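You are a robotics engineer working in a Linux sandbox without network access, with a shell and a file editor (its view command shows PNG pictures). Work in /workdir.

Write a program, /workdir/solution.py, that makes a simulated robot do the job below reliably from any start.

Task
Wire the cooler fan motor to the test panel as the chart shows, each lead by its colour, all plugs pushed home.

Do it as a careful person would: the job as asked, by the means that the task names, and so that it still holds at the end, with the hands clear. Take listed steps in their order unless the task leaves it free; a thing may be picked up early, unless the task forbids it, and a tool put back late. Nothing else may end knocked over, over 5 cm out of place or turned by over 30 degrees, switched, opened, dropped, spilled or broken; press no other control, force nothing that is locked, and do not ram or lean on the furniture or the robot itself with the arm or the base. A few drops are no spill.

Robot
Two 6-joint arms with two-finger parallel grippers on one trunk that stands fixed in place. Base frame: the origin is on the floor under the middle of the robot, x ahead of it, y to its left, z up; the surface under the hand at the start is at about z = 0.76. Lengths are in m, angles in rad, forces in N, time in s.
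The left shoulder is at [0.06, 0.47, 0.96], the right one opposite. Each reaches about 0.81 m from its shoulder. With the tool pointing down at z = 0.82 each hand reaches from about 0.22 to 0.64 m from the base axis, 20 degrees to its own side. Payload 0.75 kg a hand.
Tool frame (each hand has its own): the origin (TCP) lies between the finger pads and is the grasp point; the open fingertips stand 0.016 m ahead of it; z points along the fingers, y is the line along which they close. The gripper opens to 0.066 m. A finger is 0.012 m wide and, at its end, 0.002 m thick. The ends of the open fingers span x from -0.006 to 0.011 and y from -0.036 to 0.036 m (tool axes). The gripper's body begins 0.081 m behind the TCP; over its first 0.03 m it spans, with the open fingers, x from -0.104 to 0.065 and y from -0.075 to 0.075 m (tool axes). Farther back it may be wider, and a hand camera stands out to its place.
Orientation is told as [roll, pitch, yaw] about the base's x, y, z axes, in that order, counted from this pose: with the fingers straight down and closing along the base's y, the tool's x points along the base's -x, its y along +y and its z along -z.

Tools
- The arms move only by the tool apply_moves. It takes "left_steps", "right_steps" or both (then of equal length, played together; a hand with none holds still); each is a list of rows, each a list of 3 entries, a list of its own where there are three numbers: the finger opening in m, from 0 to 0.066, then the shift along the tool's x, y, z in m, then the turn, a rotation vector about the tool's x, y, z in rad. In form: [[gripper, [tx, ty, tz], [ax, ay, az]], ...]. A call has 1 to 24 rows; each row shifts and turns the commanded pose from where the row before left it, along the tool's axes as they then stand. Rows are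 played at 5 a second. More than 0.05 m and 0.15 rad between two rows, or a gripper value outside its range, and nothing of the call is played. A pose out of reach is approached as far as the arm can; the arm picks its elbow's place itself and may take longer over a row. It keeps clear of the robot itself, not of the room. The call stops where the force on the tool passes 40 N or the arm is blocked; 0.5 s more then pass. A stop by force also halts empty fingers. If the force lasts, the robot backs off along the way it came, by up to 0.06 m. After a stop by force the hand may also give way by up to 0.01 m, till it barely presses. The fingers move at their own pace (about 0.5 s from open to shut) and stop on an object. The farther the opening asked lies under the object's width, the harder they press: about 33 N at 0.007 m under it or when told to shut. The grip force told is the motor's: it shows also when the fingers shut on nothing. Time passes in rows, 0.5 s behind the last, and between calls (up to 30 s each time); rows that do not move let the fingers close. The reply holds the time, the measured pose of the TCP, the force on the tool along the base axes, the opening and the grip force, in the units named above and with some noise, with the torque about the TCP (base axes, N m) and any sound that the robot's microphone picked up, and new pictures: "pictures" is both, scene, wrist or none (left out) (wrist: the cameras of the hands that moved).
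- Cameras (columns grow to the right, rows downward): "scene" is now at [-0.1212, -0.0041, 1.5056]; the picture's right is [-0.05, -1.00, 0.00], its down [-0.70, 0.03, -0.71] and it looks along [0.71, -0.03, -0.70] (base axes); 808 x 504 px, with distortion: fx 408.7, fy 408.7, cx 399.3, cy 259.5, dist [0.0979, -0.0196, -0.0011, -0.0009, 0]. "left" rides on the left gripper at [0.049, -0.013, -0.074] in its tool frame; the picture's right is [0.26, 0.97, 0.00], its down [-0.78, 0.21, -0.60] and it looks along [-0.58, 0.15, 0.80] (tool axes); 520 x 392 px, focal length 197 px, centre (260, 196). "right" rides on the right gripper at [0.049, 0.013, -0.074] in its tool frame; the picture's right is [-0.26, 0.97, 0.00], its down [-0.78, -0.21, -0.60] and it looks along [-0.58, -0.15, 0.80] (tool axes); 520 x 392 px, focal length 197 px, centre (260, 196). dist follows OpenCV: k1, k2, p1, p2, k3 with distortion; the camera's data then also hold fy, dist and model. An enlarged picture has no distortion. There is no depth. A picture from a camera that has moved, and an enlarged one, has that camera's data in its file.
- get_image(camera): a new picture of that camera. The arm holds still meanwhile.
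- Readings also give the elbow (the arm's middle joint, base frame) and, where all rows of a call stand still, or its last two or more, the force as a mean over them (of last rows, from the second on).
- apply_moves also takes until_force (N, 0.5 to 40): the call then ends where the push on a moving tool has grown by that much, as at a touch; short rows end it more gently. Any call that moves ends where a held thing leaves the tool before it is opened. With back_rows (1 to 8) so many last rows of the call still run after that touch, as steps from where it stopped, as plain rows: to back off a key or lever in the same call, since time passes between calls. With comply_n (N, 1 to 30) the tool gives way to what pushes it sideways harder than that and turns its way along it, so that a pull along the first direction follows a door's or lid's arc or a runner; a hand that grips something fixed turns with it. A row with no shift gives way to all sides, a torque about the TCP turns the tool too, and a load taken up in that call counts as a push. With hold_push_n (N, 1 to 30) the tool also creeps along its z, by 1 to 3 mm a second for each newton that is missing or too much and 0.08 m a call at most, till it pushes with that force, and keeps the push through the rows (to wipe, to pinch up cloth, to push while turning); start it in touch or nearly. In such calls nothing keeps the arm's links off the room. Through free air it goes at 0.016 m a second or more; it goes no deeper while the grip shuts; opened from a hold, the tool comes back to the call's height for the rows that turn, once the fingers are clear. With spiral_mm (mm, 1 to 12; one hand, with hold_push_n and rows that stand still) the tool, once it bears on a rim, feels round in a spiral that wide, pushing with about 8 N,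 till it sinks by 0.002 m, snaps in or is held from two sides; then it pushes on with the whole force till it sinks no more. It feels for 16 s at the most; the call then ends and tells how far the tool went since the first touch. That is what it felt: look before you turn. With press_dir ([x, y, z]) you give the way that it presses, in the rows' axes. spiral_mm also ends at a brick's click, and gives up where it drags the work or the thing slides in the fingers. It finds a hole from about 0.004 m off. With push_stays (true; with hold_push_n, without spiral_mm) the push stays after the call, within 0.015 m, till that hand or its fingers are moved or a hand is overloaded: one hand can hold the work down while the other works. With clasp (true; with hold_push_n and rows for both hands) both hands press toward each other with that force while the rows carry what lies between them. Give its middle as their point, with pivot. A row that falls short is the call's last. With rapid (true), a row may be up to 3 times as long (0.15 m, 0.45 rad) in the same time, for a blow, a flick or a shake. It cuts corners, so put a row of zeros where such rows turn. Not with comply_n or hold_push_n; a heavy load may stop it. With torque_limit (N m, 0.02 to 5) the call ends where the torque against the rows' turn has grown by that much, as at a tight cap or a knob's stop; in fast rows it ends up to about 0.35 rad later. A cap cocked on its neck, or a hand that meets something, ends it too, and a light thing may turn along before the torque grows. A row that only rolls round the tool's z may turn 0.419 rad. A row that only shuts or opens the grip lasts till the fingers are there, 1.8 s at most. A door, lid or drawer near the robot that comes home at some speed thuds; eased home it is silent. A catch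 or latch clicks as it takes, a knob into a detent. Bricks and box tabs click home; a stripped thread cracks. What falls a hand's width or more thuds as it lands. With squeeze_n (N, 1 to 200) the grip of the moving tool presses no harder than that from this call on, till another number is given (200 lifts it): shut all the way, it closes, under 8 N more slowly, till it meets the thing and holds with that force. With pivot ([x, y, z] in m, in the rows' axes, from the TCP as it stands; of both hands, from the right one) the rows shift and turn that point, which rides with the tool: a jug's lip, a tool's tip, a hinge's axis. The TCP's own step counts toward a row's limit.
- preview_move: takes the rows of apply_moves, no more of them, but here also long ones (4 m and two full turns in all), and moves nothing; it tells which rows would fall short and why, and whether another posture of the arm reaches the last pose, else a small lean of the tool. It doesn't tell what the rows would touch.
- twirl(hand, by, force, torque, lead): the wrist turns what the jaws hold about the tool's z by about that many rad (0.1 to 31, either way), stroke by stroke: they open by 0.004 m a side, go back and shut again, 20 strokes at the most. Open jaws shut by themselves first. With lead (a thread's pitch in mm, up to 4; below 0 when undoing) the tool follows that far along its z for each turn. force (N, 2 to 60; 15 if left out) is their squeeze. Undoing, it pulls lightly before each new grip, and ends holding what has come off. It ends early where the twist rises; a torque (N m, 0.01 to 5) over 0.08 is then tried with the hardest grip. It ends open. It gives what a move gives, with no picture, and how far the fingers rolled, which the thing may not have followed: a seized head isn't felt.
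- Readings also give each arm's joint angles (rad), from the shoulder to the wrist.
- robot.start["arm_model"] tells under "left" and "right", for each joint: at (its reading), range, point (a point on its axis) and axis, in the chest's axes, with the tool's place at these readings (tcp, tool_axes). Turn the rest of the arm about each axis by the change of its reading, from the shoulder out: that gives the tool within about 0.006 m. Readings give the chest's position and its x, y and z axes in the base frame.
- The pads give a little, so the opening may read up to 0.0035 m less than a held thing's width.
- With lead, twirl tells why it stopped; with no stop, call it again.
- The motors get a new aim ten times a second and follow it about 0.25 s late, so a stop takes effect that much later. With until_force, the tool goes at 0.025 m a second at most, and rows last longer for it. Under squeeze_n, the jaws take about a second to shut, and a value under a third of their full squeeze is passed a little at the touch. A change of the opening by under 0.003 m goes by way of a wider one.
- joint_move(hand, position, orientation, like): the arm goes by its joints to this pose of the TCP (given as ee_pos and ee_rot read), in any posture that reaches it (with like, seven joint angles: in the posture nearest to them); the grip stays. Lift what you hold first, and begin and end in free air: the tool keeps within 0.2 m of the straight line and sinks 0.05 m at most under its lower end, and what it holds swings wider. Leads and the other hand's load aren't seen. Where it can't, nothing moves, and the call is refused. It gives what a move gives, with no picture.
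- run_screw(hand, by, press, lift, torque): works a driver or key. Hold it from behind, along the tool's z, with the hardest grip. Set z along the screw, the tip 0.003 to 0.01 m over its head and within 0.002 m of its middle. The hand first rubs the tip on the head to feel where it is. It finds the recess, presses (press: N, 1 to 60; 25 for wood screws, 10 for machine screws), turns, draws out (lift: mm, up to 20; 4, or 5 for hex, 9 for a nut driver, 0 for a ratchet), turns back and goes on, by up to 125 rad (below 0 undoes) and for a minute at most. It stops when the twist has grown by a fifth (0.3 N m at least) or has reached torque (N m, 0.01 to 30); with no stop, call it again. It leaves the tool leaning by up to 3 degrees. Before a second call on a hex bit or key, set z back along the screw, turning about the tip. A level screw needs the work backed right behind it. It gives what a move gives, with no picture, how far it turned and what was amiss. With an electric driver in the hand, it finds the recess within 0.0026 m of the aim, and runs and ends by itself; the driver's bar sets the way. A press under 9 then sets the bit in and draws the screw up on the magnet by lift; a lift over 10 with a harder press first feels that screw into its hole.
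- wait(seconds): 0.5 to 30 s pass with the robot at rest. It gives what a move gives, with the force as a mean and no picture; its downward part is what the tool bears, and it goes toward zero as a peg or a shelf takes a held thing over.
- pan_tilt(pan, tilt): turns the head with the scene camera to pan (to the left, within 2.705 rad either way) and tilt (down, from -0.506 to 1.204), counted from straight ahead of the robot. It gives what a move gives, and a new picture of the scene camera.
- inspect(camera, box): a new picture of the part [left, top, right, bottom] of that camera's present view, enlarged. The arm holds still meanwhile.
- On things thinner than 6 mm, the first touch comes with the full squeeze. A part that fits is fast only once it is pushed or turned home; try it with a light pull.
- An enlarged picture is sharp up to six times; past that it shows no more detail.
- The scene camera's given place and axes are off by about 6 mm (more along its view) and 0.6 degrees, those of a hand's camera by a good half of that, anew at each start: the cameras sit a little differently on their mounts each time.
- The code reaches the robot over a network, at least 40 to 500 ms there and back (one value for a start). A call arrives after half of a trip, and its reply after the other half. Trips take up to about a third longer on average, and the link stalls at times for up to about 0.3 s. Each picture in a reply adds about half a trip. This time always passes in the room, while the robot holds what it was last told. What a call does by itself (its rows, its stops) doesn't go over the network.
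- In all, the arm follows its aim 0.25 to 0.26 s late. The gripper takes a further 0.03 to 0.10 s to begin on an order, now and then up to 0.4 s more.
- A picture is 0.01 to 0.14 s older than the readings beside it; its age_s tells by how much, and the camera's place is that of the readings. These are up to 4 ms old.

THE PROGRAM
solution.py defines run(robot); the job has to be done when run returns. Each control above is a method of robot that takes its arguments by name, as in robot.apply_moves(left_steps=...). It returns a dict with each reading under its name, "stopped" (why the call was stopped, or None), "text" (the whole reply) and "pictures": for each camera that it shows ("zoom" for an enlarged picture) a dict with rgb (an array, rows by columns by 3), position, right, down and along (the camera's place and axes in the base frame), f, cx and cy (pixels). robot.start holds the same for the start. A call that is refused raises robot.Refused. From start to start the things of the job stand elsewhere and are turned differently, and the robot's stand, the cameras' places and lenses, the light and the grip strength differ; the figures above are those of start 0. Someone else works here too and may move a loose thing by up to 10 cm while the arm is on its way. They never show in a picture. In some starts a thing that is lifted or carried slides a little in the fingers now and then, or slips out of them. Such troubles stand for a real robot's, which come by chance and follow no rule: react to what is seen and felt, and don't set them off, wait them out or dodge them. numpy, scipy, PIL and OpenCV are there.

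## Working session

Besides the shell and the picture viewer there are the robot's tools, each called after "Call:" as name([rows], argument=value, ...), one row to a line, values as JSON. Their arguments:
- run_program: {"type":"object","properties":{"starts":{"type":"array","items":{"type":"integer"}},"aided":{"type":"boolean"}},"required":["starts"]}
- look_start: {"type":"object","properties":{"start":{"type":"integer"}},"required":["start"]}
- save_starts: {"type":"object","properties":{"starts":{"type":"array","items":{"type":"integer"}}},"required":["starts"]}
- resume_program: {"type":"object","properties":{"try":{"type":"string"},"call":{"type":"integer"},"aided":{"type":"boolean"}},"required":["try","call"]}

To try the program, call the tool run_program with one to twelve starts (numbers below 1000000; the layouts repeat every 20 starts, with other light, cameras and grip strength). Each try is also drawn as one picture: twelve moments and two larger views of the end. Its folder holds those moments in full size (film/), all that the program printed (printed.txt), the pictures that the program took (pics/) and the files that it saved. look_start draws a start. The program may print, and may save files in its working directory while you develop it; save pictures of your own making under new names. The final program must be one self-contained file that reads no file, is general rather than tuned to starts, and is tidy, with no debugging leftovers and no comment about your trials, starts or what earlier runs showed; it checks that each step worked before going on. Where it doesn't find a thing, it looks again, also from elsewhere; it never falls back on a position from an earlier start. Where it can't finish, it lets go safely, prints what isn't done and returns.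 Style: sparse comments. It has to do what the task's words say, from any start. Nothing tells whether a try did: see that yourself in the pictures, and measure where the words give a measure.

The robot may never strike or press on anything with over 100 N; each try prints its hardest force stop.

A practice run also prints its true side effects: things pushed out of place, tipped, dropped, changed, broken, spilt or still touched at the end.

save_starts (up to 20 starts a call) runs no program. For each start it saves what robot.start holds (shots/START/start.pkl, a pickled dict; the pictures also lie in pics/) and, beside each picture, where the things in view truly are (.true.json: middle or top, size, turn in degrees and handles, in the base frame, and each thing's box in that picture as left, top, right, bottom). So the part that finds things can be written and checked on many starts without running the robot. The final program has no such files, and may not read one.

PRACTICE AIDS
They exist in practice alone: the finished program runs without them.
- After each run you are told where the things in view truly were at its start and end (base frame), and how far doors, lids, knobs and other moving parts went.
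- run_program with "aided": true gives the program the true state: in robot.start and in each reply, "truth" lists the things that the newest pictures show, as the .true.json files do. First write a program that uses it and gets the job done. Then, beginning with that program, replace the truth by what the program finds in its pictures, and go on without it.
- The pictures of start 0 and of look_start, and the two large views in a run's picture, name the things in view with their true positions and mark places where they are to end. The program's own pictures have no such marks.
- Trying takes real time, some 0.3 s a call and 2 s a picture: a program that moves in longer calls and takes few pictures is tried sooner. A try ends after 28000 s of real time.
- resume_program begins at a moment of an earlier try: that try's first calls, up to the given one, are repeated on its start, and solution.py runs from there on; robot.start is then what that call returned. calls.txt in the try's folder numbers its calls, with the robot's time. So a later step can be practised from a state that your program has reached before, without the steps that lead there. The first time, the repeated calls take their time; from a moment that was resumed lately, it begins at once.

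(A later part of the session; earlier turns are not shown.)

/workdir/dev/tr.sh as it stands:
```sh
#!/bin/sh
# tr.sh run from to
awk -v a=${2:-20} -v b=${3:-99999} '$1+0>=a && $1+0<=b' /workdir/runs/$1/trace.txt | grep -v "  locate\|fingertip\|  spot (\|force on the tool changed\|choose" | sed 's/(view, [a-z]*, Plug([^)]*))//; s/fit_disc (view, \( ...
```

```bash
cd /workdir && cat src/b_vision.py; cat dev/tail.py; cat dev/ed.py
```

```text
def sample(image, pixels):
    flat = np.asarray(pixels, np.float32).reshape(-1, pixels.shape[-2], 2)
    values = cv2.remap(image, flat[..., 0], flat[..., 1], cv2.INTER_LINEAR, borderMode=cv2.BORDER_REPLICATE)
    return values.reshape(pixels.shape[:-1] + image.shape[2:])


def likeness(image, colour):
    """How much each pixel looks like a lead of this colour, from 0 to 1."""
    r, g, b = np.moveaxis(image, -1, 0)
    top = image.max(-1) + 8
    if colour == 'red':
        return ramp((r - 2 * g + b) / (r + g + b + 20), 0.17, 0.33) * ramp((r - b) / top, 0.15, 0.3)
    if colour == 'yellow':
        green = g / (r + 1)
        return ramp((np.minimum(r, g) - b) / (g + 8) + 0.18 * ramp(green, 0.75, 0.92), 0.4, 0.58) * ramp(green, 0.45, 0.58)
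    if colour == 'blue':
        return ramp((b - r) / top, 0.15, 0.4)
    if colour == 'dark':
        return ramp(top, 140, 65)
    tint = (r - b) / (r + b + 25)
    if colour == 'grey':
        return ramp(np.abs(tint), 0.24, 0.12) * ramp(top, 235, 105)
    r0, _, b0 = np.moveaxis(cv2.medianBlur(image.astype(np.uint8), 91).astype(np.float32), -1, 0)
    usual, shade = (r0 - b0) / (r0 + b0 + 25), r / (r0 + 1)
    dark = ramp(shade, 0.7, 0.45) * ramp(tint - usual / 2, 0.12, 0.04)
    shiny = ramp(shade, 1.3, 0.9) * ramp(tint - usual / 2, 0.03, -0.04) * ramp(usual, 0.1, 0.2)
    return np.maximum(dark, shiny) * ramp(tint, -0.25, -0.15)


def dark_discs(view):
    """Dark ellipses on a light ground, as rows of column, row and long diameter."""
    grey = cv2.GaussianBlur(view.image.mean(2), (0, 0), 0.6)
    ground = cv2.morphologyEx(grey, cv2.MORPH_CLOSE, np.ones((41, 41), np.uint8))
    found = []
    for level in (0.7, 0.55, 0.82, 0.9):
        dark = ((grey < level * ground) & (ground > 90)).astype(np.uint8)
        for outline in cv2.findContours(dark, cv2.RETR_CCOMP, cv2.CHAIN_APPROX_NONE)[0]:
            area = -cv2.contourArea(outline, True)
            if not 10 <= len(outline) <= 300 or area < 8:
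                continue
            centre, sizes, _ = cv2.fitEllipse(outline)
            solid = cv2.contourArea(cv2.convexHull(outline)) < 1.12 * area + 2
            if solid and min(sizes) > 1 and abs(4 * area / (np.pi * sizes[0] * sizes[1]) - 1) < 0.08:
                if all(np.hypot(centre[0] - u, centre[1] - v) > 3 for u, v, _ in found):
                    found.append((*centre, max(sizes) + 1))
    return np.array(found).reshape(-1, 3)


def find_row(view, blobs, name, free):
    """Searches the whole picture for a unit's row of free sockets; gives its pose and their pixels."""
    names, pitch = ROWS[name]
    points = view.at_height(blobs[:, :2], SOCKET_Z)
    keep = [i for i, p in enumerate(points)
            if norm(p[:2]) < 1 and abs(np.log(blobs[i, 2] / (2 * DISC * view.scale(p)))) < 0.2]
    blobs, points = blobs[keep], points[keep]
    along = np.array([pitch * ((len(names) - 1) / 2 - names.index(socket)) for socket in free])
    best, best_score = (None, {}), 0
    for a, b, (i, j) in product(points, points, combinations(range(len(free)), 2)):
        step = (a - b) / (along[i] - along[j])
        if abs(norm(step) - 1) < 0.045 and step[1] > 0.6:
            middle = a - along[i] * step
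            gaps = norm(middle + along[:, None, None] * step - points)
            score = np.sum(ramp(gaps.min(1), 0.003, 0)) - 5 * abs(norm(step) - 1)
            if score > best_score:
                found = {socket: blobs[gap.argmin(), :2] for socket, gap in zip(free, gaps) if gap.min() < 0.003}
                best, best_score = (np.array([*middle[:2], bearing(step) - np.pi / 2]), found), score
    return best


def edges(view, mask, pixels, normals, reach, width):
    """Along each outward normal: the offset in pixels at which the mask falls off, and how clearly."""
    n, w = int(np.ceil(reach)), max(2, int(round(width)))
    offsets = np.arange(-n - w, n + w) + 0.5
    line = pixels[:, None] + offsets[:, None] * normals[:, None]
    sums = np.pad(np.cumsum(sample(mask, line), 1), ((0, 0), (1, 0)))
    steps = (2 * sums[:, w:-w] - sums[:, :-2 * w] - sums[:, 2 * w:]) / w
    best = np.argmax(steps - 0.2 * np.abs(np.arange(-n, n + 1)) / n, 1)
    strength = steps[np.arange(len(best)), best] * view.shows(pixels, 3)
    span = 3 if w > 2 else 2
    near = best[:, None] - n + np.arange(-span, span + 0.1, 0.5)
    colours = sample(view.image, pixels[:, None] + near[..., None] * normals[:, None])
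    change = colours[:, :1] - colours[:, -1:]
    inside = np.clip(np.sum((colours - colours[:, -1:]) * change, -1) / (np.sum(change ** 2, -1) + 1), 0, 1)
    return best - n - span - 0.25 + 0.5 * inside.sum(1), strength


def fit_disc(view, centre, left, reach):
    """Fits the rim of a partly hidden socket near centre; gives its middle and the share of rim seen."""
    scale = view.scale(centre)
    grey = cv2.GaussianBlur(view.image.min(2), (0, 0), 0.7)
    plane = np.array([left, UP])
    angles = np.linspace(0, 2 * np.pi, 40, endpoint=False)
    ring = np.stack([np.cos(angles), np.sin(angles)], -1) @ plane
    grid = np.arange(-reach, reach + 1e-6, 0.0005)
    places = centre + np.array(list(product(grid, grid))) @ plane
    light = np.percentile(sample(grey, view.project(places[::7, None] + 1.4 * DISC * ring)), 95)
    dark = ramp(grey, 0.85 * light, 0.45 * light).astype(np.float32)
    inner, deep, outer = (sample(dark, view.project(places[:, None] + k * DISC * ring)) for k in (0.87, 0.7, 1.14))
    centre = places[np.mean(np.maximum(np.minimum(inner, deep) - outer, 0), 1).argmax()]
    for search in (0.0012, 0.0008, 0.0006):
        pixels = view.project(centre + DISC * ring)
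        tangents = np.roll(pixels, -1, 0) - np.roll(pixels, 1, 0)
        normals = unit(tangents[:, ::-1] * [1, -1])
        normals *= np.sign(np.sum(normals * (pixels - view.project(centre)), -1))[:, None]
        offsets, strength = edges(view, dark, pixels, normals, max(2, search * scale), 0.0006 * scale)
        weights = (strength > 0.4) / (1 + (offsets / max(1, search * scale / 2)) ** 2)
        jac = normals @ (view.project(centre + 1e-5 * plane) - view.project(centre)).T / 1e-5
        centre = centre + np.linalg.solve(jac.T * weights @ jac + 1e6 * np.eye(2), jac.T * weights @ offsets) @ plane
    return centre, np.mean((strength > 0.4) & (np.abs(offsets) < max(1, 0.0004 * scale)))


def outline(view, centre, axis):
    """Points on a plug's silhouette, and for each a second point that gives the contour's direction."""
    eye = view.place - centre
    ahead = eye @ axis
    toward = unit(eye - ahead * axis)
    across = np.cross(axis, toward)
    graze = np.arccos(min(0.9, RADIUS / (eye @ toward)))
    stations = []
    for sign in (1, -1):
        stations += [(s, RADIUS, sign * graze, 1e-4, 0, 0) for s in np.linspace(-0.013, 0.0135, 14)]
        stations += [(-HALF - k * (BOOT - HALF), 0.004 - 0.0014 * k, sign * graze, 1e-4, 1.65e-5, 0)
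                     for k in np.linspace(0.3, 0.9, 5)]
        hidden_end = sign * ahead < HALF
        arc = np.linspace(-0.9, 0.9, 15) * graze if hidden_end else np.pi + np.linspace(-0.9, 0.9, 15) * (np.pi - graze)
        stations += [(sign * HALF, RADIUS - 0.0003, angle, 0, 0, 0.02) for angle in arc]
    stations = np.array(stations)

    def place(s, r, angle):
        return centre + s[:, None] * axis + r[:, None] * (np.cos(angle)[:, None] * toward + np.sin(angle)[:, None] * across)

    points, beside = place(*stations[:, :3].T), place(*(stations[:, :3] + stations[:, 3:]).T)
    circle = np.linspace(0, 2 * np.pi, 16)
    pixels, clear = view.project(points), np.ones(len(points), bool)
    for rings, own in (([(-HALF, RADIUS), (HALF, RADIUS)], stations[:, 1] > 0.005),
                       ([(-HALF, 0.0042), (-BOOT, 0.003), (-0.034, 0.003)], stations[:, 1] < 0.005),
                       ([(HALF, 0.002), (TIP, 0.002)], np.full(len(points), ahead < HALF))):
        hull = cv2.convexHull(view.project(np.vstack([place(s + 0 * circle, r + 0 * circle, circle)
                                                      for s, r in rings])).astype(np.float32))
        clear &= own | np.array([cv2.pointPolygonTest(hull, (float(u), float(v)), True) < -1 for u, v in pixels])
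    inward = centre + np.clip(stations[:, :1], -BOOT, HALF) * np.where(stations[:, 5:] > 0, 0.5, 1) * axis
    return points[clear], beside[clear], inward[clear]


def fit_plug(view, colour, start, frame, spread, tail=0.0):
    """Fits a plug's silhouette. spread holds how far it may lie from start: along the three rows of
    frame (the first is its axis), and in turn toward the other two. tail is the rear end's share of the score."""
    centre, axis = start.centre, start.axis
    scale = view.scale(centre)
    prior = np.diag(1 / np.square(spread))
    state = np.zeros(5)
    for search in (0.005, 0.004, 0.003, 0.002, 0.0012, 0.0008, 0.0008):
        points, beside, inward = outline(view, centre, axis)
        seen = ~view.behind_fingers(points, flare=0 if colour in ('grey', 'dark') else 0.1)
        points, beside, inward = points[seen], beside[seen], inward[seen]
        if len(points) < 8:
            return Plug(centre, axis, 0.0)
        pixels = view.project(points)
        normals = unit((view.project(beside) - pixels)[:, ::-1] * [1, -1])
        normals *= np.sign(np.sum(normals * (pixels - view.project(inward)), -1))[:, None]
        offsets, strength = edges(view, view.mask(colour), pixels, normals, max(2, search * scale), 0.0008 * scale)
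        lever = ((points - centre) @ axis)[:, None]
        moves = [np.broadcast_to(row, points.shape) for row in frame] + [lever * row for row in frame[1:]]
        jac = np.stack([np.sum((view.project(points + 1e-5 * m) - pixels) * normals, -1) for m in moves], -1) / 1e-5
        noise, step = max(0.6, 0.25 * search * scale), np.zeros(5)
        for k in range(3):
            weights = ramp(strength, 0.2, 0.5) / (noise ** 2 * (1 + 3 * (k == 0)) + (offsets - jac @ step) ** 2)
            step = np.linalg.solve(jac.T * weights @ jac + prior, jac.T * weights @ offsets - prior @ state)
        state += step
        centre, axis = start.centre + state[:3] @ frame, unit(start.axis + state[3:] @ frame[1:])
    good, rear = (strength > 0.3) & (np.abs(offsets - jac @ step) < max(1, 0.0004 * scale)), lever[:, 0] < -0.011
    return Plug(centre, axis, (1 - tail) * good.mean() + tail * good[rear].sum() / max(rear.sum(), 12))


def level_frame(axis):
    left = unit(np.cross(UP, axis))
    return np.array([axis, left, np.cross(axis, left)])


def patch(s, t):
    return np.array(list(product(s, t)), float) * 0.001


# Where a lying plug shows its colour and where it does not, in its own axes.
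STENCIL = [(patch(np.arange(-12, 13, 4), (-4, -2, 0, 2, 4)), 1.0), (patch((-28, -25, -22, -19), (0,)), 0.3),
           (patch(np.arange(-12, 13, 4), (-10.5, 10.5)), -0.7), (patch((22, 25), (-4, 0, 4)), -0.6),
           (patch((-27, -24), (-7, 7)), -0.3)]


def lying_plugs(view, colour, low, high):
    """Plugs of this colour that lie on the table between the corners low and high, the clearest first."""
    z = TABLE + RADIUS
    xs, ys = (np.arange(a - 0.03, b + 0.03, 0.001) for a, b in zip(low[:2], high[:2]))
    grid = np.stack(np.meshgrid(xs, ys, z), -1)[:, :, 0]
    pixels = view.project(grid)
    top = sample(view.mask(colour), pixels) * view.shows(pixels).astype(np.float32)
    thick, wide = cv2.blur(top, (9, 9)), cv2.blur(top, (41, 41))
    likely = (thick > 0.55) & (wide < 0.6) & np.all((grid[..., :2] > low[:2]) & (grid[..., :2] < high[:2]), -1)
    likely = likely[::2, ::2]
    likely[likely] = ~view.behind_fingers(grid[::2, ::2][likely], 0.003)
    cells = np.argwhere(likely)[:20000, ::-1] * 2.0
    if not len(cells):
        return []
    yaws = np.radians(np.arange(0, 360, 10))
    offsets = np.vstack([points for points, _ in STENCIL]) * 1000
    weights = np.concatenate([np.full(len(points), weight / len(points)) for points, weight in STENCIL])
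    scores = np.array([sample(top, cells[:, None] + offsets @ spin(yaw * UP)[:2, :2].T) @ weights for yaw in yaws])
    plugs = []
    for _ in range(8):
        k, i = np.unravel_index(scores.argmax(), scores.shape)
        if scores[k, i] < 0.62:
            break
        guess = Plug(grid[int(cells[i, 1]), int(cells[i, 0])], heading(yaws[k]), scores[k, i])
        gaps = (cells - cells[i]) @ level_frame(guess.axis)[:2, :2].T
        scores[:, (np.abs(gaps[:, 0]) < 24) & (np.abs(gaps[:, 1]) < 8)] = 0
        plug = fit_plug(view, colour, guess, level_frame(guess.axis), [0.004, 0.004, 1e-5, 0.15, 0.01])
        if plug.score > 0.4:
            plugs.append(plug._replace(score=(plug.score + guess.score / 1.3) / 2))
    return sorted(plugs, key=lambda plug: -plug.score)


def propped(view, colour, plug):
    """Fits a lying plug again, allowing for a stiff wire that holds its tail off the table."""
    fits, ray = [], plug.centre - view.place
    for dip in (0, 0.14, 0.28, 0.42, -0.14):
        axis = np.cos(dip) * unit(plug.axis * [1, 1, 0]) - np.sin(dip) * UP
        height = TABLE + max(RADIUS * np.cos(dip) + HALF * abs(np.sin(dip)), 0.002 + TIP * np.sin(dip))
        start = Plug(view.place + ray * (height - view.place[2]) / ray[2], axis, 0)
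        fits.append(fit_plug(view, colour, start, level_frame(axis), [0.004, 0.004, 0.001, 0.15, 0.06 if dip else 0.02]))
    best = max(fits, key=lambda fit: fit.score - 0.25 * abs(fit.axis[2]))
    return best if best.score > plug.score + 0.06 else plug


def held_plug(view, colour, guess):
    """Finds the plug between the fingers; guess and result are in tool axes."""
    p, rot = view.tool
    looks = ('grey', 'dark') if colour == 'black' else (colour,)
    frame = np.array([guess.axis, [0, 1, 0], np.cross(guess.axis, [0, 1, 0])]) @ rot.T
    start = Plug(p + rot @ guess.centre, frame[0], 0)
    give = 0.04 if colour == 'black' else 0.07
    same = [fit_plug(view, look, start, frame, [0.003, 0.001, 0.002, 0.02, give], 0.5) for look in looks]
    fits = [(fit.score + 0.08, fit) for fit in same]
    for slide, pitch, look in product((0, -0.005, 0.005, -0.011, 0.011), (0, -0.2, 0.2, -0.45, 0.45), looks):
        if max(fit.score for _, fit in fits) > 0.85:
            break
        axis = rot @ spin([0, pitch, 0]) @ guess.axis
        frame = np.array([axis, rot[:, 1], np.cross(axis, rot[:, 1])])
        start = Plug(p + rot @ guess.centre + slide * axis, axis, 0)
        fit = fit_plug(view, look, start, frame, [0.006, 0.001, 0.002, 0.02, 0.15], 0.5)
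        fits.append((fit.score - 0.1 * abs(pitch) - 3 * abs(slide), fit))
    best = max(fits, key=lambda pair: pair[0])[1]
    return Plug((best.centre - p) @ rot, best.axis @ rot, best.score)


def fingertip(views, side):
    """The corner of an open finger in tool axes, its pixel, and how clearly the views show it."""
    corner = np.array([0.0084, side * 0.0334, 0.016])
    p, rot = views[0].tool
    pixel, *ends = views[0].project(p + (corner + np.array([[0, 0, 0], [-5, 0, 0], [1, 2.3 * side, -5]]) / 1000) @ rot.T)
    ways = unit(ends - pixel)
    grid = pixel + np.array(list(product(np.arange(-32, 32.1, 0.5), repeat=2)))
    total = 0
    for view, (way, other) in product(views, (ways, ways[::-1])):
        bright, out = np.log(view.image.max(2) + 20), 1.2 * unit(way * (way @ other) - other)
        line = grid[:, None] + np.arange(2.0, 14)[:, None] * way
        total = total + np.clip(sample(bright, line + out) - sample(bright, line - out), -0.3, 1).mean(1)
    return corner, grid[total.argmax()], total.max() / (2 * len(views))


class TableMap:
    """What the head camera shows of the table, as maps with cells of 2 mm."""
    CELL, LOW, HIGH = 0.002, np.array([0.12, -0.7]), np.array([0.8, 0.7])

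    def __init__(self, views, hidden):
        self.view = views[0]
        xs, ys = (np.arange(a, b, self.CELL) for a, b in zip(self.LOW, self.HIGH))
        self.grid = np.stack(np.meshgrid(xs, ys, TABLE + 0.002, indexing='ij'), -1)[:, :, 0]
        self.leads = {colour: np.zeros(self.grid.shape[:2], bool) for colour in CHART}
        self.bare = np.zeros(self.grid.shape[:2], bool)
        for view in views:
            pixels = view.project(self.grid)
            shown = view.shows(pixels)
            top = sample(cv2.GaussianBlur(view.image, (0, 0), 1), pixels) + 5
            tint = np.log(top[..., :2] / top[..., 1:])
            wood = shown & (tint[..., 0] > 0.2) & (tint[..., 1] > 0)
            if wood.any():
                usual, light = np.median(tint[wood], 0), np.median(top[wood][:, 0])
                self.bare |= shown & (norm(tint - usual) < 0.3) & (top[..., 0] > 0.45 * light)
            for colour in CHART:
                self.leads[colour] |= shown & (sample(view.mask(colour), pixels) > 0.5)
        share = self.bare[xs < 0.5][:, np.abs(ys) < 0.3].mean(1)
        self.edge = xs[np.argmax(share >= 0.8 * share.max())]
        disc = cv2.getStructuringElement(cv2.MORPH_ELLIPSE, (11, 11))
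        solid = cv2.morphologyEx((~self.bare).astype(np.uint8), cv2.MORPH_OPEN, disc) > 0
        shade = cv2.resize(hidden(self.grid[2::5, 2::5], 0.012).astype(np.uint8), self.bare.shape[::-1]) > 0
        self.things = solid & ~shade & (self.grid[..., 0] > 0.24)
        for mask in self.leads.values():
            mask &= ~solid & ~shade

    def at(self, layer, points):
        cells = np.clip(np.round((points[..., :2] - self.LOW) / self.CELL).astype(int), 0, np.array(layer.shape) - 1)
        return layer[cells[..., 0], cells[..., 1]]

    def around(self, points):
        """The share of bare table on a ring round each point."""
        return self.at(self.bare, points[..., None, :] + 0.03 * heading(np.linspace(0, 6, 22))).mean(-1)

    def room(self, taken):
        return cv2.distanceTransform((~taken).astype(np.uint8), cv2.DIST_L2, 3) * self.CELL

    def may_be_filled(self, points):
        """Whether something standing on the table could reach up to these points."""
        eye = self.view.place
        behind = eye + (points - eye) * (TABLE - eye[2]) / (points[..., 2:] - eye[2])
        return self.at(self.things, points) & self.at(self.things, behind) & self.at(self.things, (points + behind) / 2)


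import pickle, traceback, time as _time
np.set_printoptions(precision=4, suppress=True, linewidth=200)
TRACE = []
def _short(v):
    if isinstance(v, Plug): return 'Plug(%s,%s,%.2f)' % (np.round(np.asarray(v.centre) * 1e3, 1), np.round(v.axis, 2), v.score)
    if isinstance(v, Plan): return 'Plan(%.1f %s t%.0f s%.0f %s %s)' % (v.cost, v.hand, np.degrees(v.tilt), np.degrees(v.skew), _short(v.plug), v.socket)
    if isinstance(v, View): return 'view'
    if isinstance(v, dict): return '{%s}' % ','.join(map(str, v))
    if isinstance(v, (list, tuple)): return '(%s)' % ', '.join(map(_short, v))
    if isinstance(v, np.ndarray): return 'R' if v.shape == (3, 3) else str(v) if v.size < 7 else 'arr'
    if isinstance(v, float): return '%.4f' % v
    return str(v)
class Recorder:
    def __init__(s, robot):
        s.robot, s.log, s.start, s.Refused = robot, [], robot.start, robot.Refused
    def __getattr__(s, name):
        def call(**k):
            try: r = getattr(s.robot, name)(**k)
            except s.Refused as e:
                s.log.append((name, k, str(e))); raise
            s.log.append((name, k, dict(r, pictures={c: dict(p, rgb=cv2.imencode('.png', p['rgb'])[1]) for c, p in r.get('pictures', {}).items()})))
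            if r.get('stopped') or r.get('heard') or 'as far as the arm' in r['text']:
                TRACE.append('%4d   ! %s %s %s' % (len(s.log), str(r.get('stopped'))[:110], r.get('heard'), 'SHORT' if 'as far as the arm' in r['text'] else ''))
            return r
        return call
REC = [None]
def _traced(owner, name, enter=False):
    f = owner[name] if isinstance(owner, dict) else getattr(owner, name)
    def g(*a, **k):
        args = a if isinstance(owner, dict) else a[1:]
        if enter: TRACE.append('%4d > %s %s' % (len(REC[0].log), name, _short(args)))
        try: r = f(*a, **k)
        except Setback as e:
            TRACE.append('%4d   %s SETBACK %s' % (len(REC[0].log), name, e)); raise
        if not enter: TRACE.append('%4d   %s %s -> %s' % (len(REC[0].log), name, _short(args), _short(r)))
        return r
    if isinstance(owner, dict): owner[name] = g
    else: setattr(owner, name, g)
for _n in ('look', 'calibrate', 'pick', 'hang', 'lay', 'insert', 'recover', 'dangle', 'reseat', 'unplug', 'search', 'regrip', 'make_room'):
    if hasattr(Job, _n): _traced(Job, _n, True)
for _n in ('locate', 'loose_plugs', 'choose', 'socketed', 'spot', 'touch_down', 'sight', 'approach', 'push', 'depth', 'pull', 'audit', 'next_lead'):
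    if hasattr(Job, _n): _traced(Job, _n)
for _n in ('held_plug', 'fit_disc', 'fingertip'): _traced(globals(), _n)
_run = run
def run(robot):
    REC[0] = rec = Recorder(robot)
    try: _run(rec)
    except Exception as e: TRACE.append(traceback.format_exc()); print("CRASH", repr(e))
    finally:
        if type(robot).__name__ not in ('Fake', 'Replay'):
            pickle.dump((rec.start, rec.log), open('log.pkl', 'wb')); open('trace.txt', 'w').write('\n'.join(TRACE) + '\n')
_shift = Job.shift_aim
NOW = {}
def shift_aim(self, hand, change):
    r = _shift(self, hand, change)
    if not self.held[hand]:
        TRACE.append('%4d      tip [tcp %s F %s' % (len(REC[0].log), (self.tool(hand)[0] * 1e3).round(1), np.round(r[hand + '_force'], 1)))
        return r
    name = NOW['name']; B = level_frame(self.world.frame(name)[1])
    T = [t for t in r.get('truth', []) if t['name'] == NOW['colour'] + ' banana plug' and norm(np.array(t['centre']) - self.tool(hand)[0]) < 0.025]
    TRACE.append('%4d      tip %s F %s %s' % (len(REC[0].log), (self.tip(hand, name) * 1e3).round(1), (B @ r[hand + '_force']).round(1), [t['tilt'] for t in T]))
    return r
Job.shift_aim = shift_aim
_unplug = Job.unplug
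def unplug(self, name, **k):
    NOW.update(name=name, colour=COLOUR[name]); return _unplug(self, name, **k)
Job.unplug = unplug
_strays = Job.strays
def strays(self, *a):
    t, h = _strays(self, *a)
    if len(t): TRACE.append('%4d   STRAYS %d blocking %d t>=%.0f h %.0f-%.0f' % (len(REC[0].log), len(t), np.sum(t < np.where(h > 0.021, 0.001, 0.007)), t.min() * 1e3, h.min() * 1e3, h.max() * 1e3))
    return t, h
Job.strays = strays
_insert = Job.insert
def insert(self, hand, colour, name):
    NOW.update(name=name, colour=colour); return _insert(self, hand, colour, name)
Job.insert = insert
_look = Job.look
def look(self):
    _look(self); T = {}
    for n, k, r in REC[0].log[-3:]:
        for t in r.get('truth', []):
            if 'plug' in t['name']: T[t['name'][:3], tuple(t['centre'])] = t
    o, n, l = self.world.frame('panel')
    TRACE.append('%4d   TRUTH ' % len(REC[0].log) + ' '.join('%s(%d,%d,%d|%d)' % (k[0], *(1e3 * (np.array(k[1]) - [0, 0, .76])), t['tilt']) for k, t in sorted(T.items())))
    T = {t['name']: t for n, k, r in REC[0].log[-3:] for t in r.get('truth', []) if 'test lead' in t['name']}
    if len(self.seated) == 8:
        U = {t['name']: t for n, k, r in REC[0].log[-3:] for t in r.get('truth', []) if t['name'] in ('fan test panel', 'cooler fan motor')}
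        TRACE.append('%4d   UNITS %s' % (len(REC[0].log), ' '.join('%s(%d,%d|%.0f)' % (k[:3], *(1e3 * np.array(t['centre'][:2])), t['yaw']) for k, t in U.items())))
        for t in T.values(): TRACE.append('%4d   LEAD %s %s' % (len(REC[0].log), t['name'][:3], ' '.join('(%d,%d,%d)' % tuple(1e3 * (np.array(c) - [0, 0, .76])) for c in sorted(t['corners']))))
Job.look = look
def sub(f,a,b):
    f='/workdir/'+f; s=open(f).read(); assert s.count(a)==1,(f,a,s.count(a)); open(f,'w').write(s.replace(a,b))
def cut(f,a,b,new):
    f='/workdir/'+f; s=open(f).read(); i=s.index(a); j=s.index(b,i) if b else len(s); open(f,'w').write(s[:i]+new+s[j:])
A,B,C,D,E='src/a_base.py','src/b_vision.py','src/c_motion.py','src/d_plan.py','src/e_job.py'
```

```bash
cd /workdir && ls runs | tail -30; cat dev/tt.sh dev/ts.sh; cat dev/fk.py | head -80
```

```text
016_start42
016_start43
016_start44
016_start45
016_start46
016_start49
016_start50
016_start53
016_start54
016_start55
016_start56
017_start50
018_start61
018_start62
018_start63
018_start64
018_start65
018_start69
018_start70
018_start76
019_start80
019_start81
019_start82
019_start87
019_start88
019_start91
019_start92
019_start97
019_start98
019_start99
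#!/bin/sh
/workdir/dev/tr.sh $1 $2 $3 | grep -v "TRUTH\|audit\|next_lead\|> look\|approach\|sight\|> recover" | sed 's/disc \[[^]]*\] [0-9.]*) -> (\[[^]]*\],/disc/; s/held_plug -> Plug/held/' | cut -c1-${W:-100} | awk '{ if ($2=="tip"||$2=="held"||$2=="disc"||$2 ~ /^held/) {printf "%s ", $0; if (++n%3==0) print ""} else {if (n%3) print ""; n=0; print} }'
#!/bin/sh
# short trace: ts.sh run from to
awk -v a=${2:-20} -v b=${3:-99999} '$1+0>=a && $1+0<=b' /workdir/runs/$1/trace.txt | grep -v "  locate\|fingertip\|force on the tool changed\|choose\|  tip \[\|held_plug\|fit_disc\|sight\|audit\|> look\|> insert\|None snap\|  approach (\|loose_plugs\|TRUTH\|PEEK \(lifted\|hanging\|waiting\|above\|down\)\|> recover\|  spot (\|socketed" | grep -v "\(pick\|insert\|hang\|unplug\) SETBACK" | sed 's/(view, [a-z]*, Plug([^)]*))//; s/touch_down ([a-z]*, \[[^]]*\], R)/td/; s/Plan(//; s/Plug(//; s/  */ /g; s/\[ /[/g' | cut -c1-${W:-110}
import sys,pickle,time,json,glob; import numpy as np
src=open('dev/fake.py').read(); exec(src[:src.index("n=int(sys.argv[1])")])
Rig.FRICTION=Rig.FRICTION*0.01
class T:
    def may_be_filled(s,p): return np.zeros(p.shape[:-1],bool)
    leads={}; edge=0.21
_reply=Fake.reply
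def reply(s,stopped=None,**k):
    r=_reply(s,stopped,**k)
    for h in HANDS: r[h+'_force']=np.zeros(3)
    return r
Fake.reply=reply
def stats(J,F):
    C=np.array([(J.clearance(h,q,w,close=True),J.leeway(h,q,w),J.arms[h].slack(q),-abs(J.arms[h].forward(q)[2][2,1])) for h,q,w in F.path]); F.path=[]
    return 'clr %.3f lee %.3f slk %.2f elb %.2f'%tuple(C.min(0))
for n in map(int,sys.argv[1:]):
    F=Fake(n); REC[0]=rec=Recorder(F); J=Job(rec); J.table=T(); J.located=True; TT={}; PL={c:[] for c in CHART}
    for f in glob.glob(f'shots/{n}/pics/*true.json'):
        for t in json.load(open(f))['things']: TT[(t['name'],tuple(t['centre']))]=t
    for (nm,c),t in TT.items():
        for u,nn,dep in(('panel','fan test panel',0.0625),('motor','cooler fan motor',0.065)):
            if nm==nn: yaw=np.radians(t['yaw']+90); J.world.reset(u,[*(np.array(c)-dep*heading(yaw))[:2],yaw])
        if 'banana' in nm:
            col=nm.split()[0]; ax=heading(np.radians(t['yaw']+(-90 if col in('yellow','blue') else 90))); PL[col].append(Plug(np.array(c)-0.002*ax,ax,1))
    for h in HANDS: J.park(h)
    V=[]
    J.glance=lambda h:V.append(h[0]); J.sight=lambda v,l:{}; fingertip=lambda v,s:(0,0,0); J.world.settle=lambda v:v
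    for h in HANDS: J.calibrate(h)
    print(n,'cal',''.join(V),stats(J,F))
    for c in CHART:
        O=[]; plan=J.choose(c,PL[c],PL[c])
        if plan is None: print(n,c,'NO PLAN'); continue
        h=plan.hand; p,rot=grasp_pose(plan.plug.centre,bearing(plan.plug.axis)+plan.skew,plan.tilt)
        J.travel(h,J.solve(h,p+HOVER*UP,rot),opening=JAW)
        F.q[h]=J.solve(h,p+0.045*UP,rot); J.state=F.reply(); J.held[h]=usual_hold(plan.tilt); J.opening[h]=0; F.w[h]=0.0101; J.state=F.reply()
        try:
            if plan.socket: J.hang(h,c,plan.socket,0); roll,q=J.approach(h,plan.socket); J.travel(h,q,pace=0.7,berth=0.02)
        except Setback as e: O.append(str(e))
        J.held[h]=None; J.park(h)
        print(n,c[:3],h[0],'%.1f'%plan.cost,plan.socket,' '.join(O),stats(J,F),flush=True)
        J.seated|=set(CHART[c])
    J.places={u:J.world.socket(u) for u in OWNER}
    for u in ('motor','panel'):
        x0=J.world.frame(u)[0].copy(); m=min(J.world.socket(s)[0] for s in ROWS[u][0])
        try: J.make_room(u)
        except Setback as e: print(e)
        if F.path: print(n,u,'%.3f'%m,F.path[-1][0],'moved %.3f'%norm(J.world.frame(u)[0]-x0),'tilt %d'%np.degrees(np.arccos(-J.tool(F.path[-1][0])[1][2,2])),stats(J,F))
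        elif m<EASING[u][3]-0.008: print(n,u,'%.3f'%m,'NOT MOVED')
        for h in HANDS: J.park(h)
        F.path=[]
```

View /workdir/start0/pics/000_scene.png

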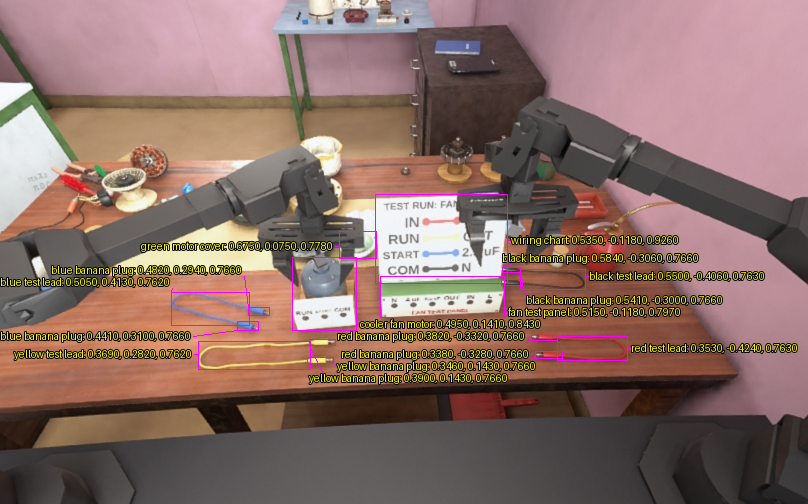

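```bash
cd /workdir && cat dev/fr2.py | head -40; for r in 80 81 82 87 88 91 92 97 98 99; do echo -n "$r: "; grep -h "  push (" runs/019_start$r/trace.txt | awk '{printf "%s%s ", $1, ($NF=="True"?"+":"-")}'; echo; done
```

```text
import pickle,sys,numpy as np
np.set_printoptions(precision=0,suppress=True,linewidth=200,formatter={'float':lambda v:'%5.0f'%v})
D=pickle.load(open('dev/fr_019_start%s.pkl'%sys.argv[1],'rb')); a,b=int(sys.argv[2]),int(sys.argv[3])
for h in D:
  for x in D[h]:
    if a<=x['i']<=b:
        tau=x['jac'].T@np.r_[x['F'],x['M']]
        print('%3d'%x['i'],x['rows'],'dc',1e3*(x['cs'][-1]-x['cs'][0]),'dq',1e3*(x['q']-x['q0']),'lag',1e3*(x['cs'][-1]-x['q']),'tau*10',-10*tau[:3])
80: 59+ 85- 115- 132- 140- 168- 210+ 253+ 299+ 340+ 375+ 413+ 448+ 
81: 47- 60- 77- 92- 109- 126- 172+ 207+ 251+ 290+ 334+ 372+ 411+ 457+ 
82: 60+ 105+ 147+ 182+ 217- 238+ 274+ 313+ 355+ 
87: 59+ 95+ 138+ 174+ 217+ 256+ 291+ 326+ 
88: 60+ 108+ 152+ 199+ 266+ 292- 313+ 350+ 385+ 
91: 56- 76+ 108+ 160+ 221+ 267+ 320+ 349- 369+ 407+ 442+ 
92: 58+ 188+ 239+ 286+ 314- 331- 348- 370+ 417+ 453+ 482- 503+ 538+ 
97: 59+ 94+ 136+ 172+ 226+ 261+ 307+ 342+ 
98: 57+ 92+ 139+ 195+ 237+ 273- 289- 319+ 356+ 390+ 
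99: 59+ 94+ 132- 151+ 185+ 225+ 265+ 303+ 337+ 
```

```bash
cd /workdir && W=60 dev/tt.sh 019_start81 36 128; echo; W=60 dev/tt.sh 019_start92 303 350
```

```text
 38 > insert (left, yellow, RUN)
 42 held([0. -0.4 10.5],[-0.95 -0. 0.3 ],1.00)  42 disc [0.3212 0.0902 0.802 ] 0.0080) -> ([0.3212 0.0898 0  44 held([-1.1 -0.2 10.4],[-0.96 -0. 0.29],1.00 
 44 disc [0.3211 0.0903 0.802 ] 0.0040) -> ([0.3211 0.0906 0  46 tip [-6.9 4.1 -4.1] F [0.7 -1.1 -5.9] [91]  47 tip [-7.1 4. -4. ] F [2.7 -7.9 -2.4] [90] 
 47 push (left, RUN, 0.0000, 0.0003) -> False
 50 held([-0.2 -0.3 10.3],[-0.95 -0. 0.31],1.00  50 disc [0.3211 0.0903 0.802 ] 0.0080) -> ([0.3211 0.0901 0  52 held([-0.1 -0. 10.5],[-0.95 -0. 0.3 ],1.00) 
 52 disc [0.3213 0.0902 0.802 ] 0.0040) -> ([0.3213 0.0904 0  54 tip [-7.3 3.5 -2.5] F [1.4 -0.9 -5.8] [91]  55 tip [-4.4 0.6 2. ] F [-0.5 1.6 -3.9] [91] 
 56 tip [-0.3 -0.3 4.2] F [-1.9 2. -3.2] [91]  57 tip [0.3 -0.6 4.1] F [-2. 1.5 -1.3] [91]  58 tip [0.2 -2.2 4.1] F [-5.9 5.9 2.3] [91] 
 59 tip [0.5 -3.8 3.5] F [-4.4 -2.7 3.1] [91]  60 tip [0.3 -2.8 3.3] F [0.9 -1.4 -3.3] [91] 
 60 push (left, RUN, 0.0000, 0.0008) -> False
 63 held([-0.6 0.1 11.1],[-0.96 -0. 0.3 ],1.00)  63 disc [0.321 0.0902 0.802 ] 0.0080) -> ([0.321 0.09 0.802  65 held([-0.5 -0.1 10.9],[-0.96 -0. 0.29],1.00 
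 65 disc [0.3211 0.0901 0.802 ] 0.0040) -> ([0.3211 0.0901 0  67 tip [-7.1 1.6 -2.1] F [-3.7 6.9 1.6] [90]  68 tip [-5.4 0.8 -1.3] F [-2.6 7.4 1.5] [90] 
 69 tip [-2.1 0.6 -1.3] F [-4.1 7. 1.7] [90]  70 tip [0.8 0. -0.9] F [-2.6 7.5 1.7] [90]  71 tip [1.4 0.3 -1.1] F [-4.4 7.3 2.6] [90] 
 72 tip [1.7 -0.5 -0.9] F [-7.4 9.9 2.7] [90]  73 tip [1.8 -0.8 -1.3] F [-7.7 5.1 4.2] [90]  74 tip [1.9 -0.9 -1.3] F [-6.6 6.4 5. ] [90] 
 75 tip [1.9 -0.9 -1.2] F [-6.4 3.6 3.9] [90]  76 tip [1.9 -0.9 -1.2] F [-5.9 -0.8 4.1] [90]  77 tip [1.2 -0.9 -1.6] F [-1.5 0.4 1.6] [90] 
 77 push (left, RUN, 0.0000, -0.0010) -> False
 80 held([-0.9 -0.1 10.7],[-0.96 0. 0.29],1.00)  80 disc [0.3212 0.0901 0.802 ] 0.0080) -> ([0.3212 0.0899 0  82 held([-0.3 -0.4 10.8],[-0.96 -0. 0.3 ],1.00 
 82 disc [0.3215 0.09 0.802 ] 0.0040) -> ([0.3215 0.0901 0.8  85 tip [-5.2 -0. 2.7] F [0.3 -1.4 -5.3] [91]  86 tip [-2.8 -0.6 3.8] F [-0.5 0.6 -4.5] [91] 
 87 tip [-0.6 -0.1 4.4] F [-0.1 0.6 -2.6] [91]  88 tip [0.3 -0.6 4.5] F [-3. 4.9 -1.6] [91]  89 tip [0.2 -1.3 4.7] F [-5.6 6.9 2.1] [91] 
 90 tip [0.4 -1.6 4.5] F [-8.6 7.1 3.9] [91]  91 tip [0.5 -3.2 4.1] F [-6.7 0.5 2.9] [91]  92 tip [0.3 -3.2 4.1] F [-0.9 -0.7 -3.6] [91] 
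 92 push (left, RUN, 0.0000, 0.0020) -> False
 95 held([-0.2 -0.2 10.6],[-0.96 -0. 0.29],1.00  95 disc [0.3213 0.09 0.802 ] 0.0080) -> ([0.3213 0.0898 0.8  97 held([-0.2 -0.1 10.3],[-0.95 0. 0.3 ],1.00) 
 97 disc [0.3211 0.0898 0.802 ] 0.0040) -> ([0.3211 0.0901 0  99 tip [-5.4 0.9 -3.4] F [-1.3 1. 2.9] [91]  100 tip [-2.5 2.6 -3.3] F [-0.3 2.9 1.1] [91] 
 101 tip [-1.3 1.1 -2.9] F [-3.1 6.3 1.6] [91]  102 tip [0.2 0.1 -2.7] F [-4.3 7.2 0.8] [91]  103 tip [0.4 -0.2 -2.8] F [-4.9 8. 0.8] [91] 
 104 tip [0.5 -0.3 -2.8] F [-7.6 7. -0.1] [91]  105 tip [0.5 -0.5 -2.4] F [-9.8 9.1 -0.5] [91]  106 tip [0.8 -0.7 -1.9] F [-8.8 7. 1.6] [91] 
 107 tip [0.8 -0.7 -1.6] F [-7.4 3.5 2. ] [91]  108 tip [0.8 -0.8 -1.5] F [-8.5 6.9 3.4] [91]  109 tip [0.5 -1.2 -1.5] F [-3. 1.6 2.9] [91] 
 109 push (left, RUN, 0.0000, -0.0020) -> False
 112 held([-0.9 -0.4 10.5],[-0.96 0. 0.29],1.00  112 disc [0.3211 0.0899 0.802 ] 0.0080) -> ([0.3211 0.0897   114 held([-0.4 -0. 10.1],[-0.95 0. 0.3 ],1.00) 
 114 disc [0.3215 0.0898 0.802 ] 0.0040) -> ([0.3215 0.0899   117 tip [-2.9 -0.2 1.3] F [-2.4 4.9 1.4] [92]  118 tip [-1. 0.5 -0.6] F [-3.4 6.5 2.1] [92] 
 119 tip [1.3 -0.4 -0.4] F [-4.6 9.7 2.7] [92]  120 tip [1.4 -0.6 -0.2] F [-5.5 10.4 3.1] [92]  121 tip [1.5 -0.7 -0.3] F [-6.4 6.4 2.2] [92] 
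 122 tip [1.7 -0.7 -0.2] F [-6.4 1.7 2.2] [92]  123 tip [1.8 -0.7 -0.2] F [-5.9 -0.7 2.8] [92]  124 tip [2. -0.7 -0.3] F [-5.5 1.6 2. ] [92] 
 125 tip [2.1 -0.7 -0.3] F [-4.7 -2.9 3.1] [92]  126 tip [4.7 0.1 -0.1] F [-1.6 6.2 0.9] [93] 
 126 push (left, RUN, 0.0000, 0.0003) -> False
 127 insert SETBACK the yellow plug did not go into RUN
 127 > lay (left, yellow)

 306 held([5.3 -2.8 16.3],[-0.84 0. 0.54],0.90)  306 disc [0.4587 -0.0352 0.802 ] 0.0080) -> ([0.4588 -0.034  308 held([5.3 -2.8 16.2],[-0.83 0.01 0.55],1.0 
 308 disc [0.4588 -0.0351 0.802 ] 0.0040) -> ([0.4588 -0.035  310 tip [-6.4 1.9 -3.5] F [3. -4.2 -4.8] [90]  311 tip [-5. 1.5 -0.5] F [-1.6 2.4 -3. ] [90] 
 312 tip [-2.1 -0.4 4.2] F [-2.3 4.7 -1.6] [90]  313 tip [1.5 0.2 6.9] F [-4.7 6. 0.5] [90]  314 tip [1.5 0.1 6.8] F [1.5 -3.6 -3.7] [90] 
 314 push (left, 2.5 uF, -0.1745, 0.0003) -> False
 317 held([5.3 -3.1 15.8],[-0.83 0.01 0.56],0.8  317 disc [0.4588 -0.0351 0.802 ] 0.0080) -> ([0.4588 -0.035  319 held([5.1 -3.2 15.5],[-0.84 0.01 0.55],0.9 
 319 disc [0.4594 -0.0352 0.802 ] 0.0040) -> ([0.4593 -0.035  321 tip [-5.3 0.5 -0. ] F [-7.9 10.2 1.6] [89]  322 tip [-4. -0. 0.8] F [-8.6 10.1 1.6] [89] 
 323 tip [-2.2 0.4 0.5] F [-8. 10.1 1.2] [89]  324 tip [1.3 -0.1 0.7] F [-7.2 10. 1.8] [89]  325 tip [1.7 -0.4 0.3] F [-10.2 11.4 2.1] [89] 
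 326 tip [2.2 -0.2 0.2] F [-12.6 13.1 2.7] [89]  327 tip [2.4 -0.1 0.1] F [-12.6 10. 2.9] [89]  328 tip [2.5 -0.2 0.1] F [-12.9 10.7 2.9] [89] 
 329 tip [2.6 -0.1 0.1] F [-16.7 15.5 2.9] [89]  330 tip [2.6 -0.2 0.1] F [-12.2 9.1 2.7] [89]  331 tip [3.5 1.1 0.5] F [-5.5 7. 0.3] [89] 
 331 push (left, 2.5 uF, -0.1745, 0.0008) -> False
 334 held([4.9 -2.9 16.1],[-0.84 0.02 0.55],0.9  334 disc [0.4597 -0.0355 0.802 ] 0.0080) -> ([0.4597 -0.034  336 held([5.3 -2.8 15.6],[-0.83 0.02 0.55],0.9 
 336 disc [0.4597 -0.0348 0.802 ] 0.0040) -> ([0.4598 -0.034  338 tip [-4.4 0.2 -2.4] F [-5. 6.4 3.3] [91]  339 tip [-2.1 0.1 -2.3] F [-8.2 9.7 2.3] [91] 
 340 tip [-0.1 -0.4 -1.3] F [-7.3 10.1 0.9] [91]  341 tip [1.6 -0.4 -0.8] F [-9.6 10.5 3.4] [90]  342 tip [1.8 -0.7 -0.8] F [-12.6 13.6 4.1] [90] 
 343 tip [2.1 -0.9 -1. ] F [-9.3 7. 4.1] [90]  344 tip [2.2 -0.9 -1. ] F [-9.6 5.6 4.9] [90]  345 tip [2.2 -0.9 -1. ] F [-9.4 5. 5.6] [91] 
 346 tip [2.3 -0.9 -1. ] F [-8.7 3. 4.7] [91]  347 tip [2.2 -1. -1. ] F [-10.9 5.3 4.6] [91]  348 tip [2. -0.6 -0.8] F [-10.2 12.1 2.7] [91] 
 348 push (left, 2.5 uF, -0.1745, -0.0010) -> False
```

```bash
cd /workdir && python3 dev/fr2.py 81 45 58; python3 dev/fr2.py 81 83 88;  python3 dev/fr2.py 92 309 314; ls dev/*.pkl; cat dev/fr.py
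```

```text
 45 2 dc [  -22   -24    25    17   -16   -38] dq [  -22     1    16     0   -19   -24] lag [    1   -22     2    21    -2   -14] tau*10 [   -7    -9    22]
 46 2 dc [   -4    -1   -15     6    14   -12] dq [   -3    -3     1     6     4   -13] lag [   -0   -20   -14    20     7   -12] tau*10 [   -0   -21    -7]
 47 2 dc [    1     4    16    -2   -10    -1] dq [   -0    -0    -1     3     1    -1] lag [    1   -15     3    15    -3   -12] tau*10 [   -6     1    25]
 48 5 dc [   75   -26    49   -11    10    84] dq [   75   -23    51   -11     9    83] lag [    1   -18     1    15    -2   -11] tau*10 [   -6    -6    24]
 49 3 dc [  -37    33   -59    14    -6   -37] dq [  -32    11   -54    14     4   -36] lag [   -4     4    -4    16   -12   -12] tau*10 [    3    -6   -27]
 51 2 dc [  -17    11    -8   -30    -8    -0] dq [  -21     9    -3   -21   -15    -6] lag [   -0     5    -8     7    -4    -6] tau*10 [    5    -2   -24]
 53 2 dc [  -17   -26    14    10     3   -23] dq [  -15     0     6    -0    -4   -14] lag [   -2   -21     0    17     2   -15] tau*10 [  -13    -8    21]
 54 2 dc [   -5    -1   -10     4     8   -10] dq [   -3    -0    -0     3     8    -9] lag [   -3   -21    -9    18     2   -16] tau*10 [    2   -21    -7]
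 55 2 dc [   -3     3   -17     5    12   -11] dq [   -4    -1   -18     7    15   -13] lag [   -3   -17    -8    16    -1   -13] tau*10 [    1   -17   -14]
 56 2 dc [   -5     5    -6     0    -1    -5] dq [   -8    -0    -8     1     1    -9] lag [    0   -11    -6    15    -4    -9] tau*10 [   -4   -16   -16]
 57 2 dc [   -6     7    -2    -2    -7    -3] dq [   -1     0    -0     0    -2    -1] lag [   -4    -4    -7    13    -9   -10] tau*10 [   -4   -10   -13]
 58 2 dc [  -10     5     1    -5    -7     2] dq [    0     0    -0     2    -7    -1] lag [  -14     1    -6     7   -10    -7] tau*10 [  -10    -3   -26]
 83 2 dc [   -1   -33    34   -24    -5    21] dq [   -1    -0    11   -22    -4    14] lag [   -2   -22     5    11    -4    -8] tau*10 [   -7    -8    21]
 84 2 dc [  -16     3   -20    13     8   -28] dq [  -13    -0    -4    10     4   -22] lag [   -4   -19   -11    13     0   -14] tau*10 [   -2   -23   -10]
 85 2 dc [   -6     1    -1     0    -1    -6] dq [   -8    -1    -2     2    -0   -11] lag [   -2   -18   -10    12    -1   -10] tau*10 [   -2   -21    -8]
 86 2 dc [   -6     4    -4     0    -1    -6] dq [   -6    -0    -4     2    -1    -7] lag [   -2   -14   -10    10    -1    -8] tau*10 [   -1   -20   -14]
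 87 2 dc [   -6     4    -2    -1    -4    -5] dq [   -5    -1    -1    -1    -1    -2] lag [   -3    -9   -11    11    -5   -11] tau*10 [    1   -14   -10]
 88 2 dc [   -6     6    -3    -1    -5    -4] dq [   -2    -0    -0     1    -4    -3] lag [   -6    -2   -14     9    -5   -11] tau*10 [   -0   -17   -27]
309 2 dc [  -13   -23    22   -18   -34    -4] dq [  -13    -1    17   -20   -34    -3] lag [   -3   -15     5    -2    -8    -4] tau*10 [  -14    -2    27]
310 2 dc [   -4    -0   -11     9     7   -14] dq [   -5     0    -1     3    -0    -8] lag [   -2   -15    -5     4    -1   -10] tau*10 [   -6   -19     2]
311 2 dc [   -2     3   -18    11    11   -15] dq [   -2    -1   -11    10    10   -15] lag [   -2   -11   -13     4     1   -10] tau*10 [    2   -21   -18]
312 2 dc [   -2     7   -16     7     7   -11] dq [   -2    -0   -15     6     7   -11] lag [   -3    -5   -14     5     1   -10] tau*10 [    8   -15   -20]
313 2 dc [   -4    10    -7     0    -4    -3] dq [   -5    -0    -7     1     0    -4] lag [   -2     5   -14     4    -4    -9] tau*10 [    5    -9   -23]
314 2 dc [   -1   -18    19    -7    -4     6] dq [   -1    -0     0     4    -1    -6] lag [   -2   -13     5    -7    -7     4] tau*10 [   -9   -16    -0]
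dev/cal.pkl
dev/ds_014_start12.pkl
dev/ds_014_start13.pkl
dev/ds_014_start2.pkl
dev/ds_014_start6.pkl
dev/ds_014_start8.pkl
dev/ds_015_start21.pkl
dev/ds_015_start22.pkl
dev/ds_015_start26.pkl
dev/ds_015_start29.pkl
dev/ds_015_start33.pkl
dev/ds_015_start36.pkl
dev/ds_016_start41.pkl
dev/ds_016_start42.pkl
dev/ds_016_start43.pkl
dev/ds_016_start44.pkl
dev/ds_016_start45.pkl
dev/ds_016_start46.pkl
dev/ds_016_start49.pkl
dev/ds_016_start50.pkl
dev/ds_016_start53.pkl
dev/ds_016_start54.pkl
dev/ds_016_start55.pkl
dev/ds_016_start56.pkl
dev/ds_018_start61.pkl
dev/ds_018_start62.pkl
dev/ds_018_start63.pkl
dev/ds_018_start64.pkl
dev/ds_018_start65.pkl
dev/ds_018_start69.pkl
dev/ds_018_start70.pkl
dev/ds_018_start76.pkl
dev/fr_019_start80.pkl
dev/fr_019_start81.pkl
dev/fr_019_start82.pkl
dev/fr_019_start87.pkl
dev/fr_019_start88.pkl
dev/fr_019_start91.pkl
dev/fr_019_start92.pkl
dev/fr_019_start97.pkl
dev/fr_019_start98.pkl
dev/fr_019_start99.pkl
dev/held.pkl
dev/hv_015_start21.pkl
dev/hv_015_start22.pkl
dev/hv_015_start26.pkl
dev/hv_015_start29.pkl
dev/hv_015_start33.pkl
dev/hv_015_start36.pkl
dev/hv_016_start41.pkl
dev/hv_016_start42.pkl
dev/hv_016_start43.pkl
dev/hv_016_start44.pkl
dev/hv_016_start45.pkl
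dev/hv_016_start46.pkl
dev/hv_016_start49.pkl
dev/hv_016_start50.pkl
dev/hv_016_start53.pkl
dev/hv_016_start54.pkl
dev/hv_016_start55.pkl
dev/hv_016_start56.pkl
dev/hv_018_start61.pkl
dev/hv_018_start62.pkl
dev/hv_018_start63.pkl
dev/hv_018_start64.pkl
dev/hv_018_start65.pkl
dev/hv_018_start69.pkl
dev/hv_018_start70.pkl
dev/hv_018_start76.pkl
dev/lying.pkl
import pickle,sys,glob,numpy as np
sys.path.insert(0,'/workdir'); exec(open('src/a_base.py').read()); exec(open('src/c_motion.py').read())
np.set_printoptions(precision=1,suppress=True,linewidth=200)
def pose(r,h): return np.array(r[h+'_ee_pos']),Rotation.from_euler('xyz',r[h+'_ee_rot']).as_matrix()@DOWNWARD
class RB:
    pass
def data(d):
    s,l=pickle.load(open(d+'/log.pkl','rb')); rb=RB(); rb.start=s; G=Rig(rb)
    C={h:pose(s,h) for h in HANDS}; Q={h:G.joints(h) for h in HANDS}; out={h:[] for h in HANDS}
    for i,(n,k,r) in enumerate(l):
        if n!='apply_moves' or isinstance(r,str): continue
        h='left' if 'left_steps' in k else 'right'; p,rot=C[h]; G.state=r; q=G.joints(h); arm=G.arms[h]
        cs=[arm.nearest(p,rot,Q[h])]
        for g,t,w in k[h+'_steps']:
            p=p+rot@t; rot=rot@spin(w); cs.append(arm.nearest(p,rot,cs[-1]))
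        C[h]=p,rot
        if r['stopped']: C[h]=pose(r,h)
        out[h].append(dict(i=i+1,cs=np.array(cs),q0=Q[h],q=q,rows=len(cs)-1,stopped=bool(r['stopped']),F=np.array(r[h+'_force']),M=np.array(r[h+'_moment']),load=arm.loads(q),jac=arm.jacobian(q),uf='until_force' in k))
        Q[h]=q
    return out
if __name__=='__main__':
  for d in sorted(glob.glob('runs/019_*')):
    D=data(d); pickle.dump(D,open('dev/fr_'+d[5:]+'.pkl','wb'))
    for h in HANDS:
        R=[x for x in D[h] if x['rows']>2 and not x['stopped'] and not x['uf']]
        o=[]
        for j in range(6):
            S=[x for x in R if abs(x['q'][j]-x['q0'][j])>0.03 and np.all(np.diff(x['cs'][-4:,j])*(x['q'][j]-x['q0'][j])>0)]
            y=np.array([x['cs'][-1,j]-x['q'][j] for x in S])*1e3; sg=np.array([np.sign(x['q'][j]-x['q0'][j]) for x in S]); ld=np.array([x['load'][j] for x in S])
            A=np.c_[sg,np.ones(len(S)),ld]; c=np.linalg.lstsq(A,y,rcond=None)[0]
            o.append('%4.1f %5.1f ±%3.1f'%(c[0],y.mean()-c[0]*sg.mean(),1.48*np.median(abs(y-A@c))))
        print(d[-2:],h[0],' | '.join(o))
```

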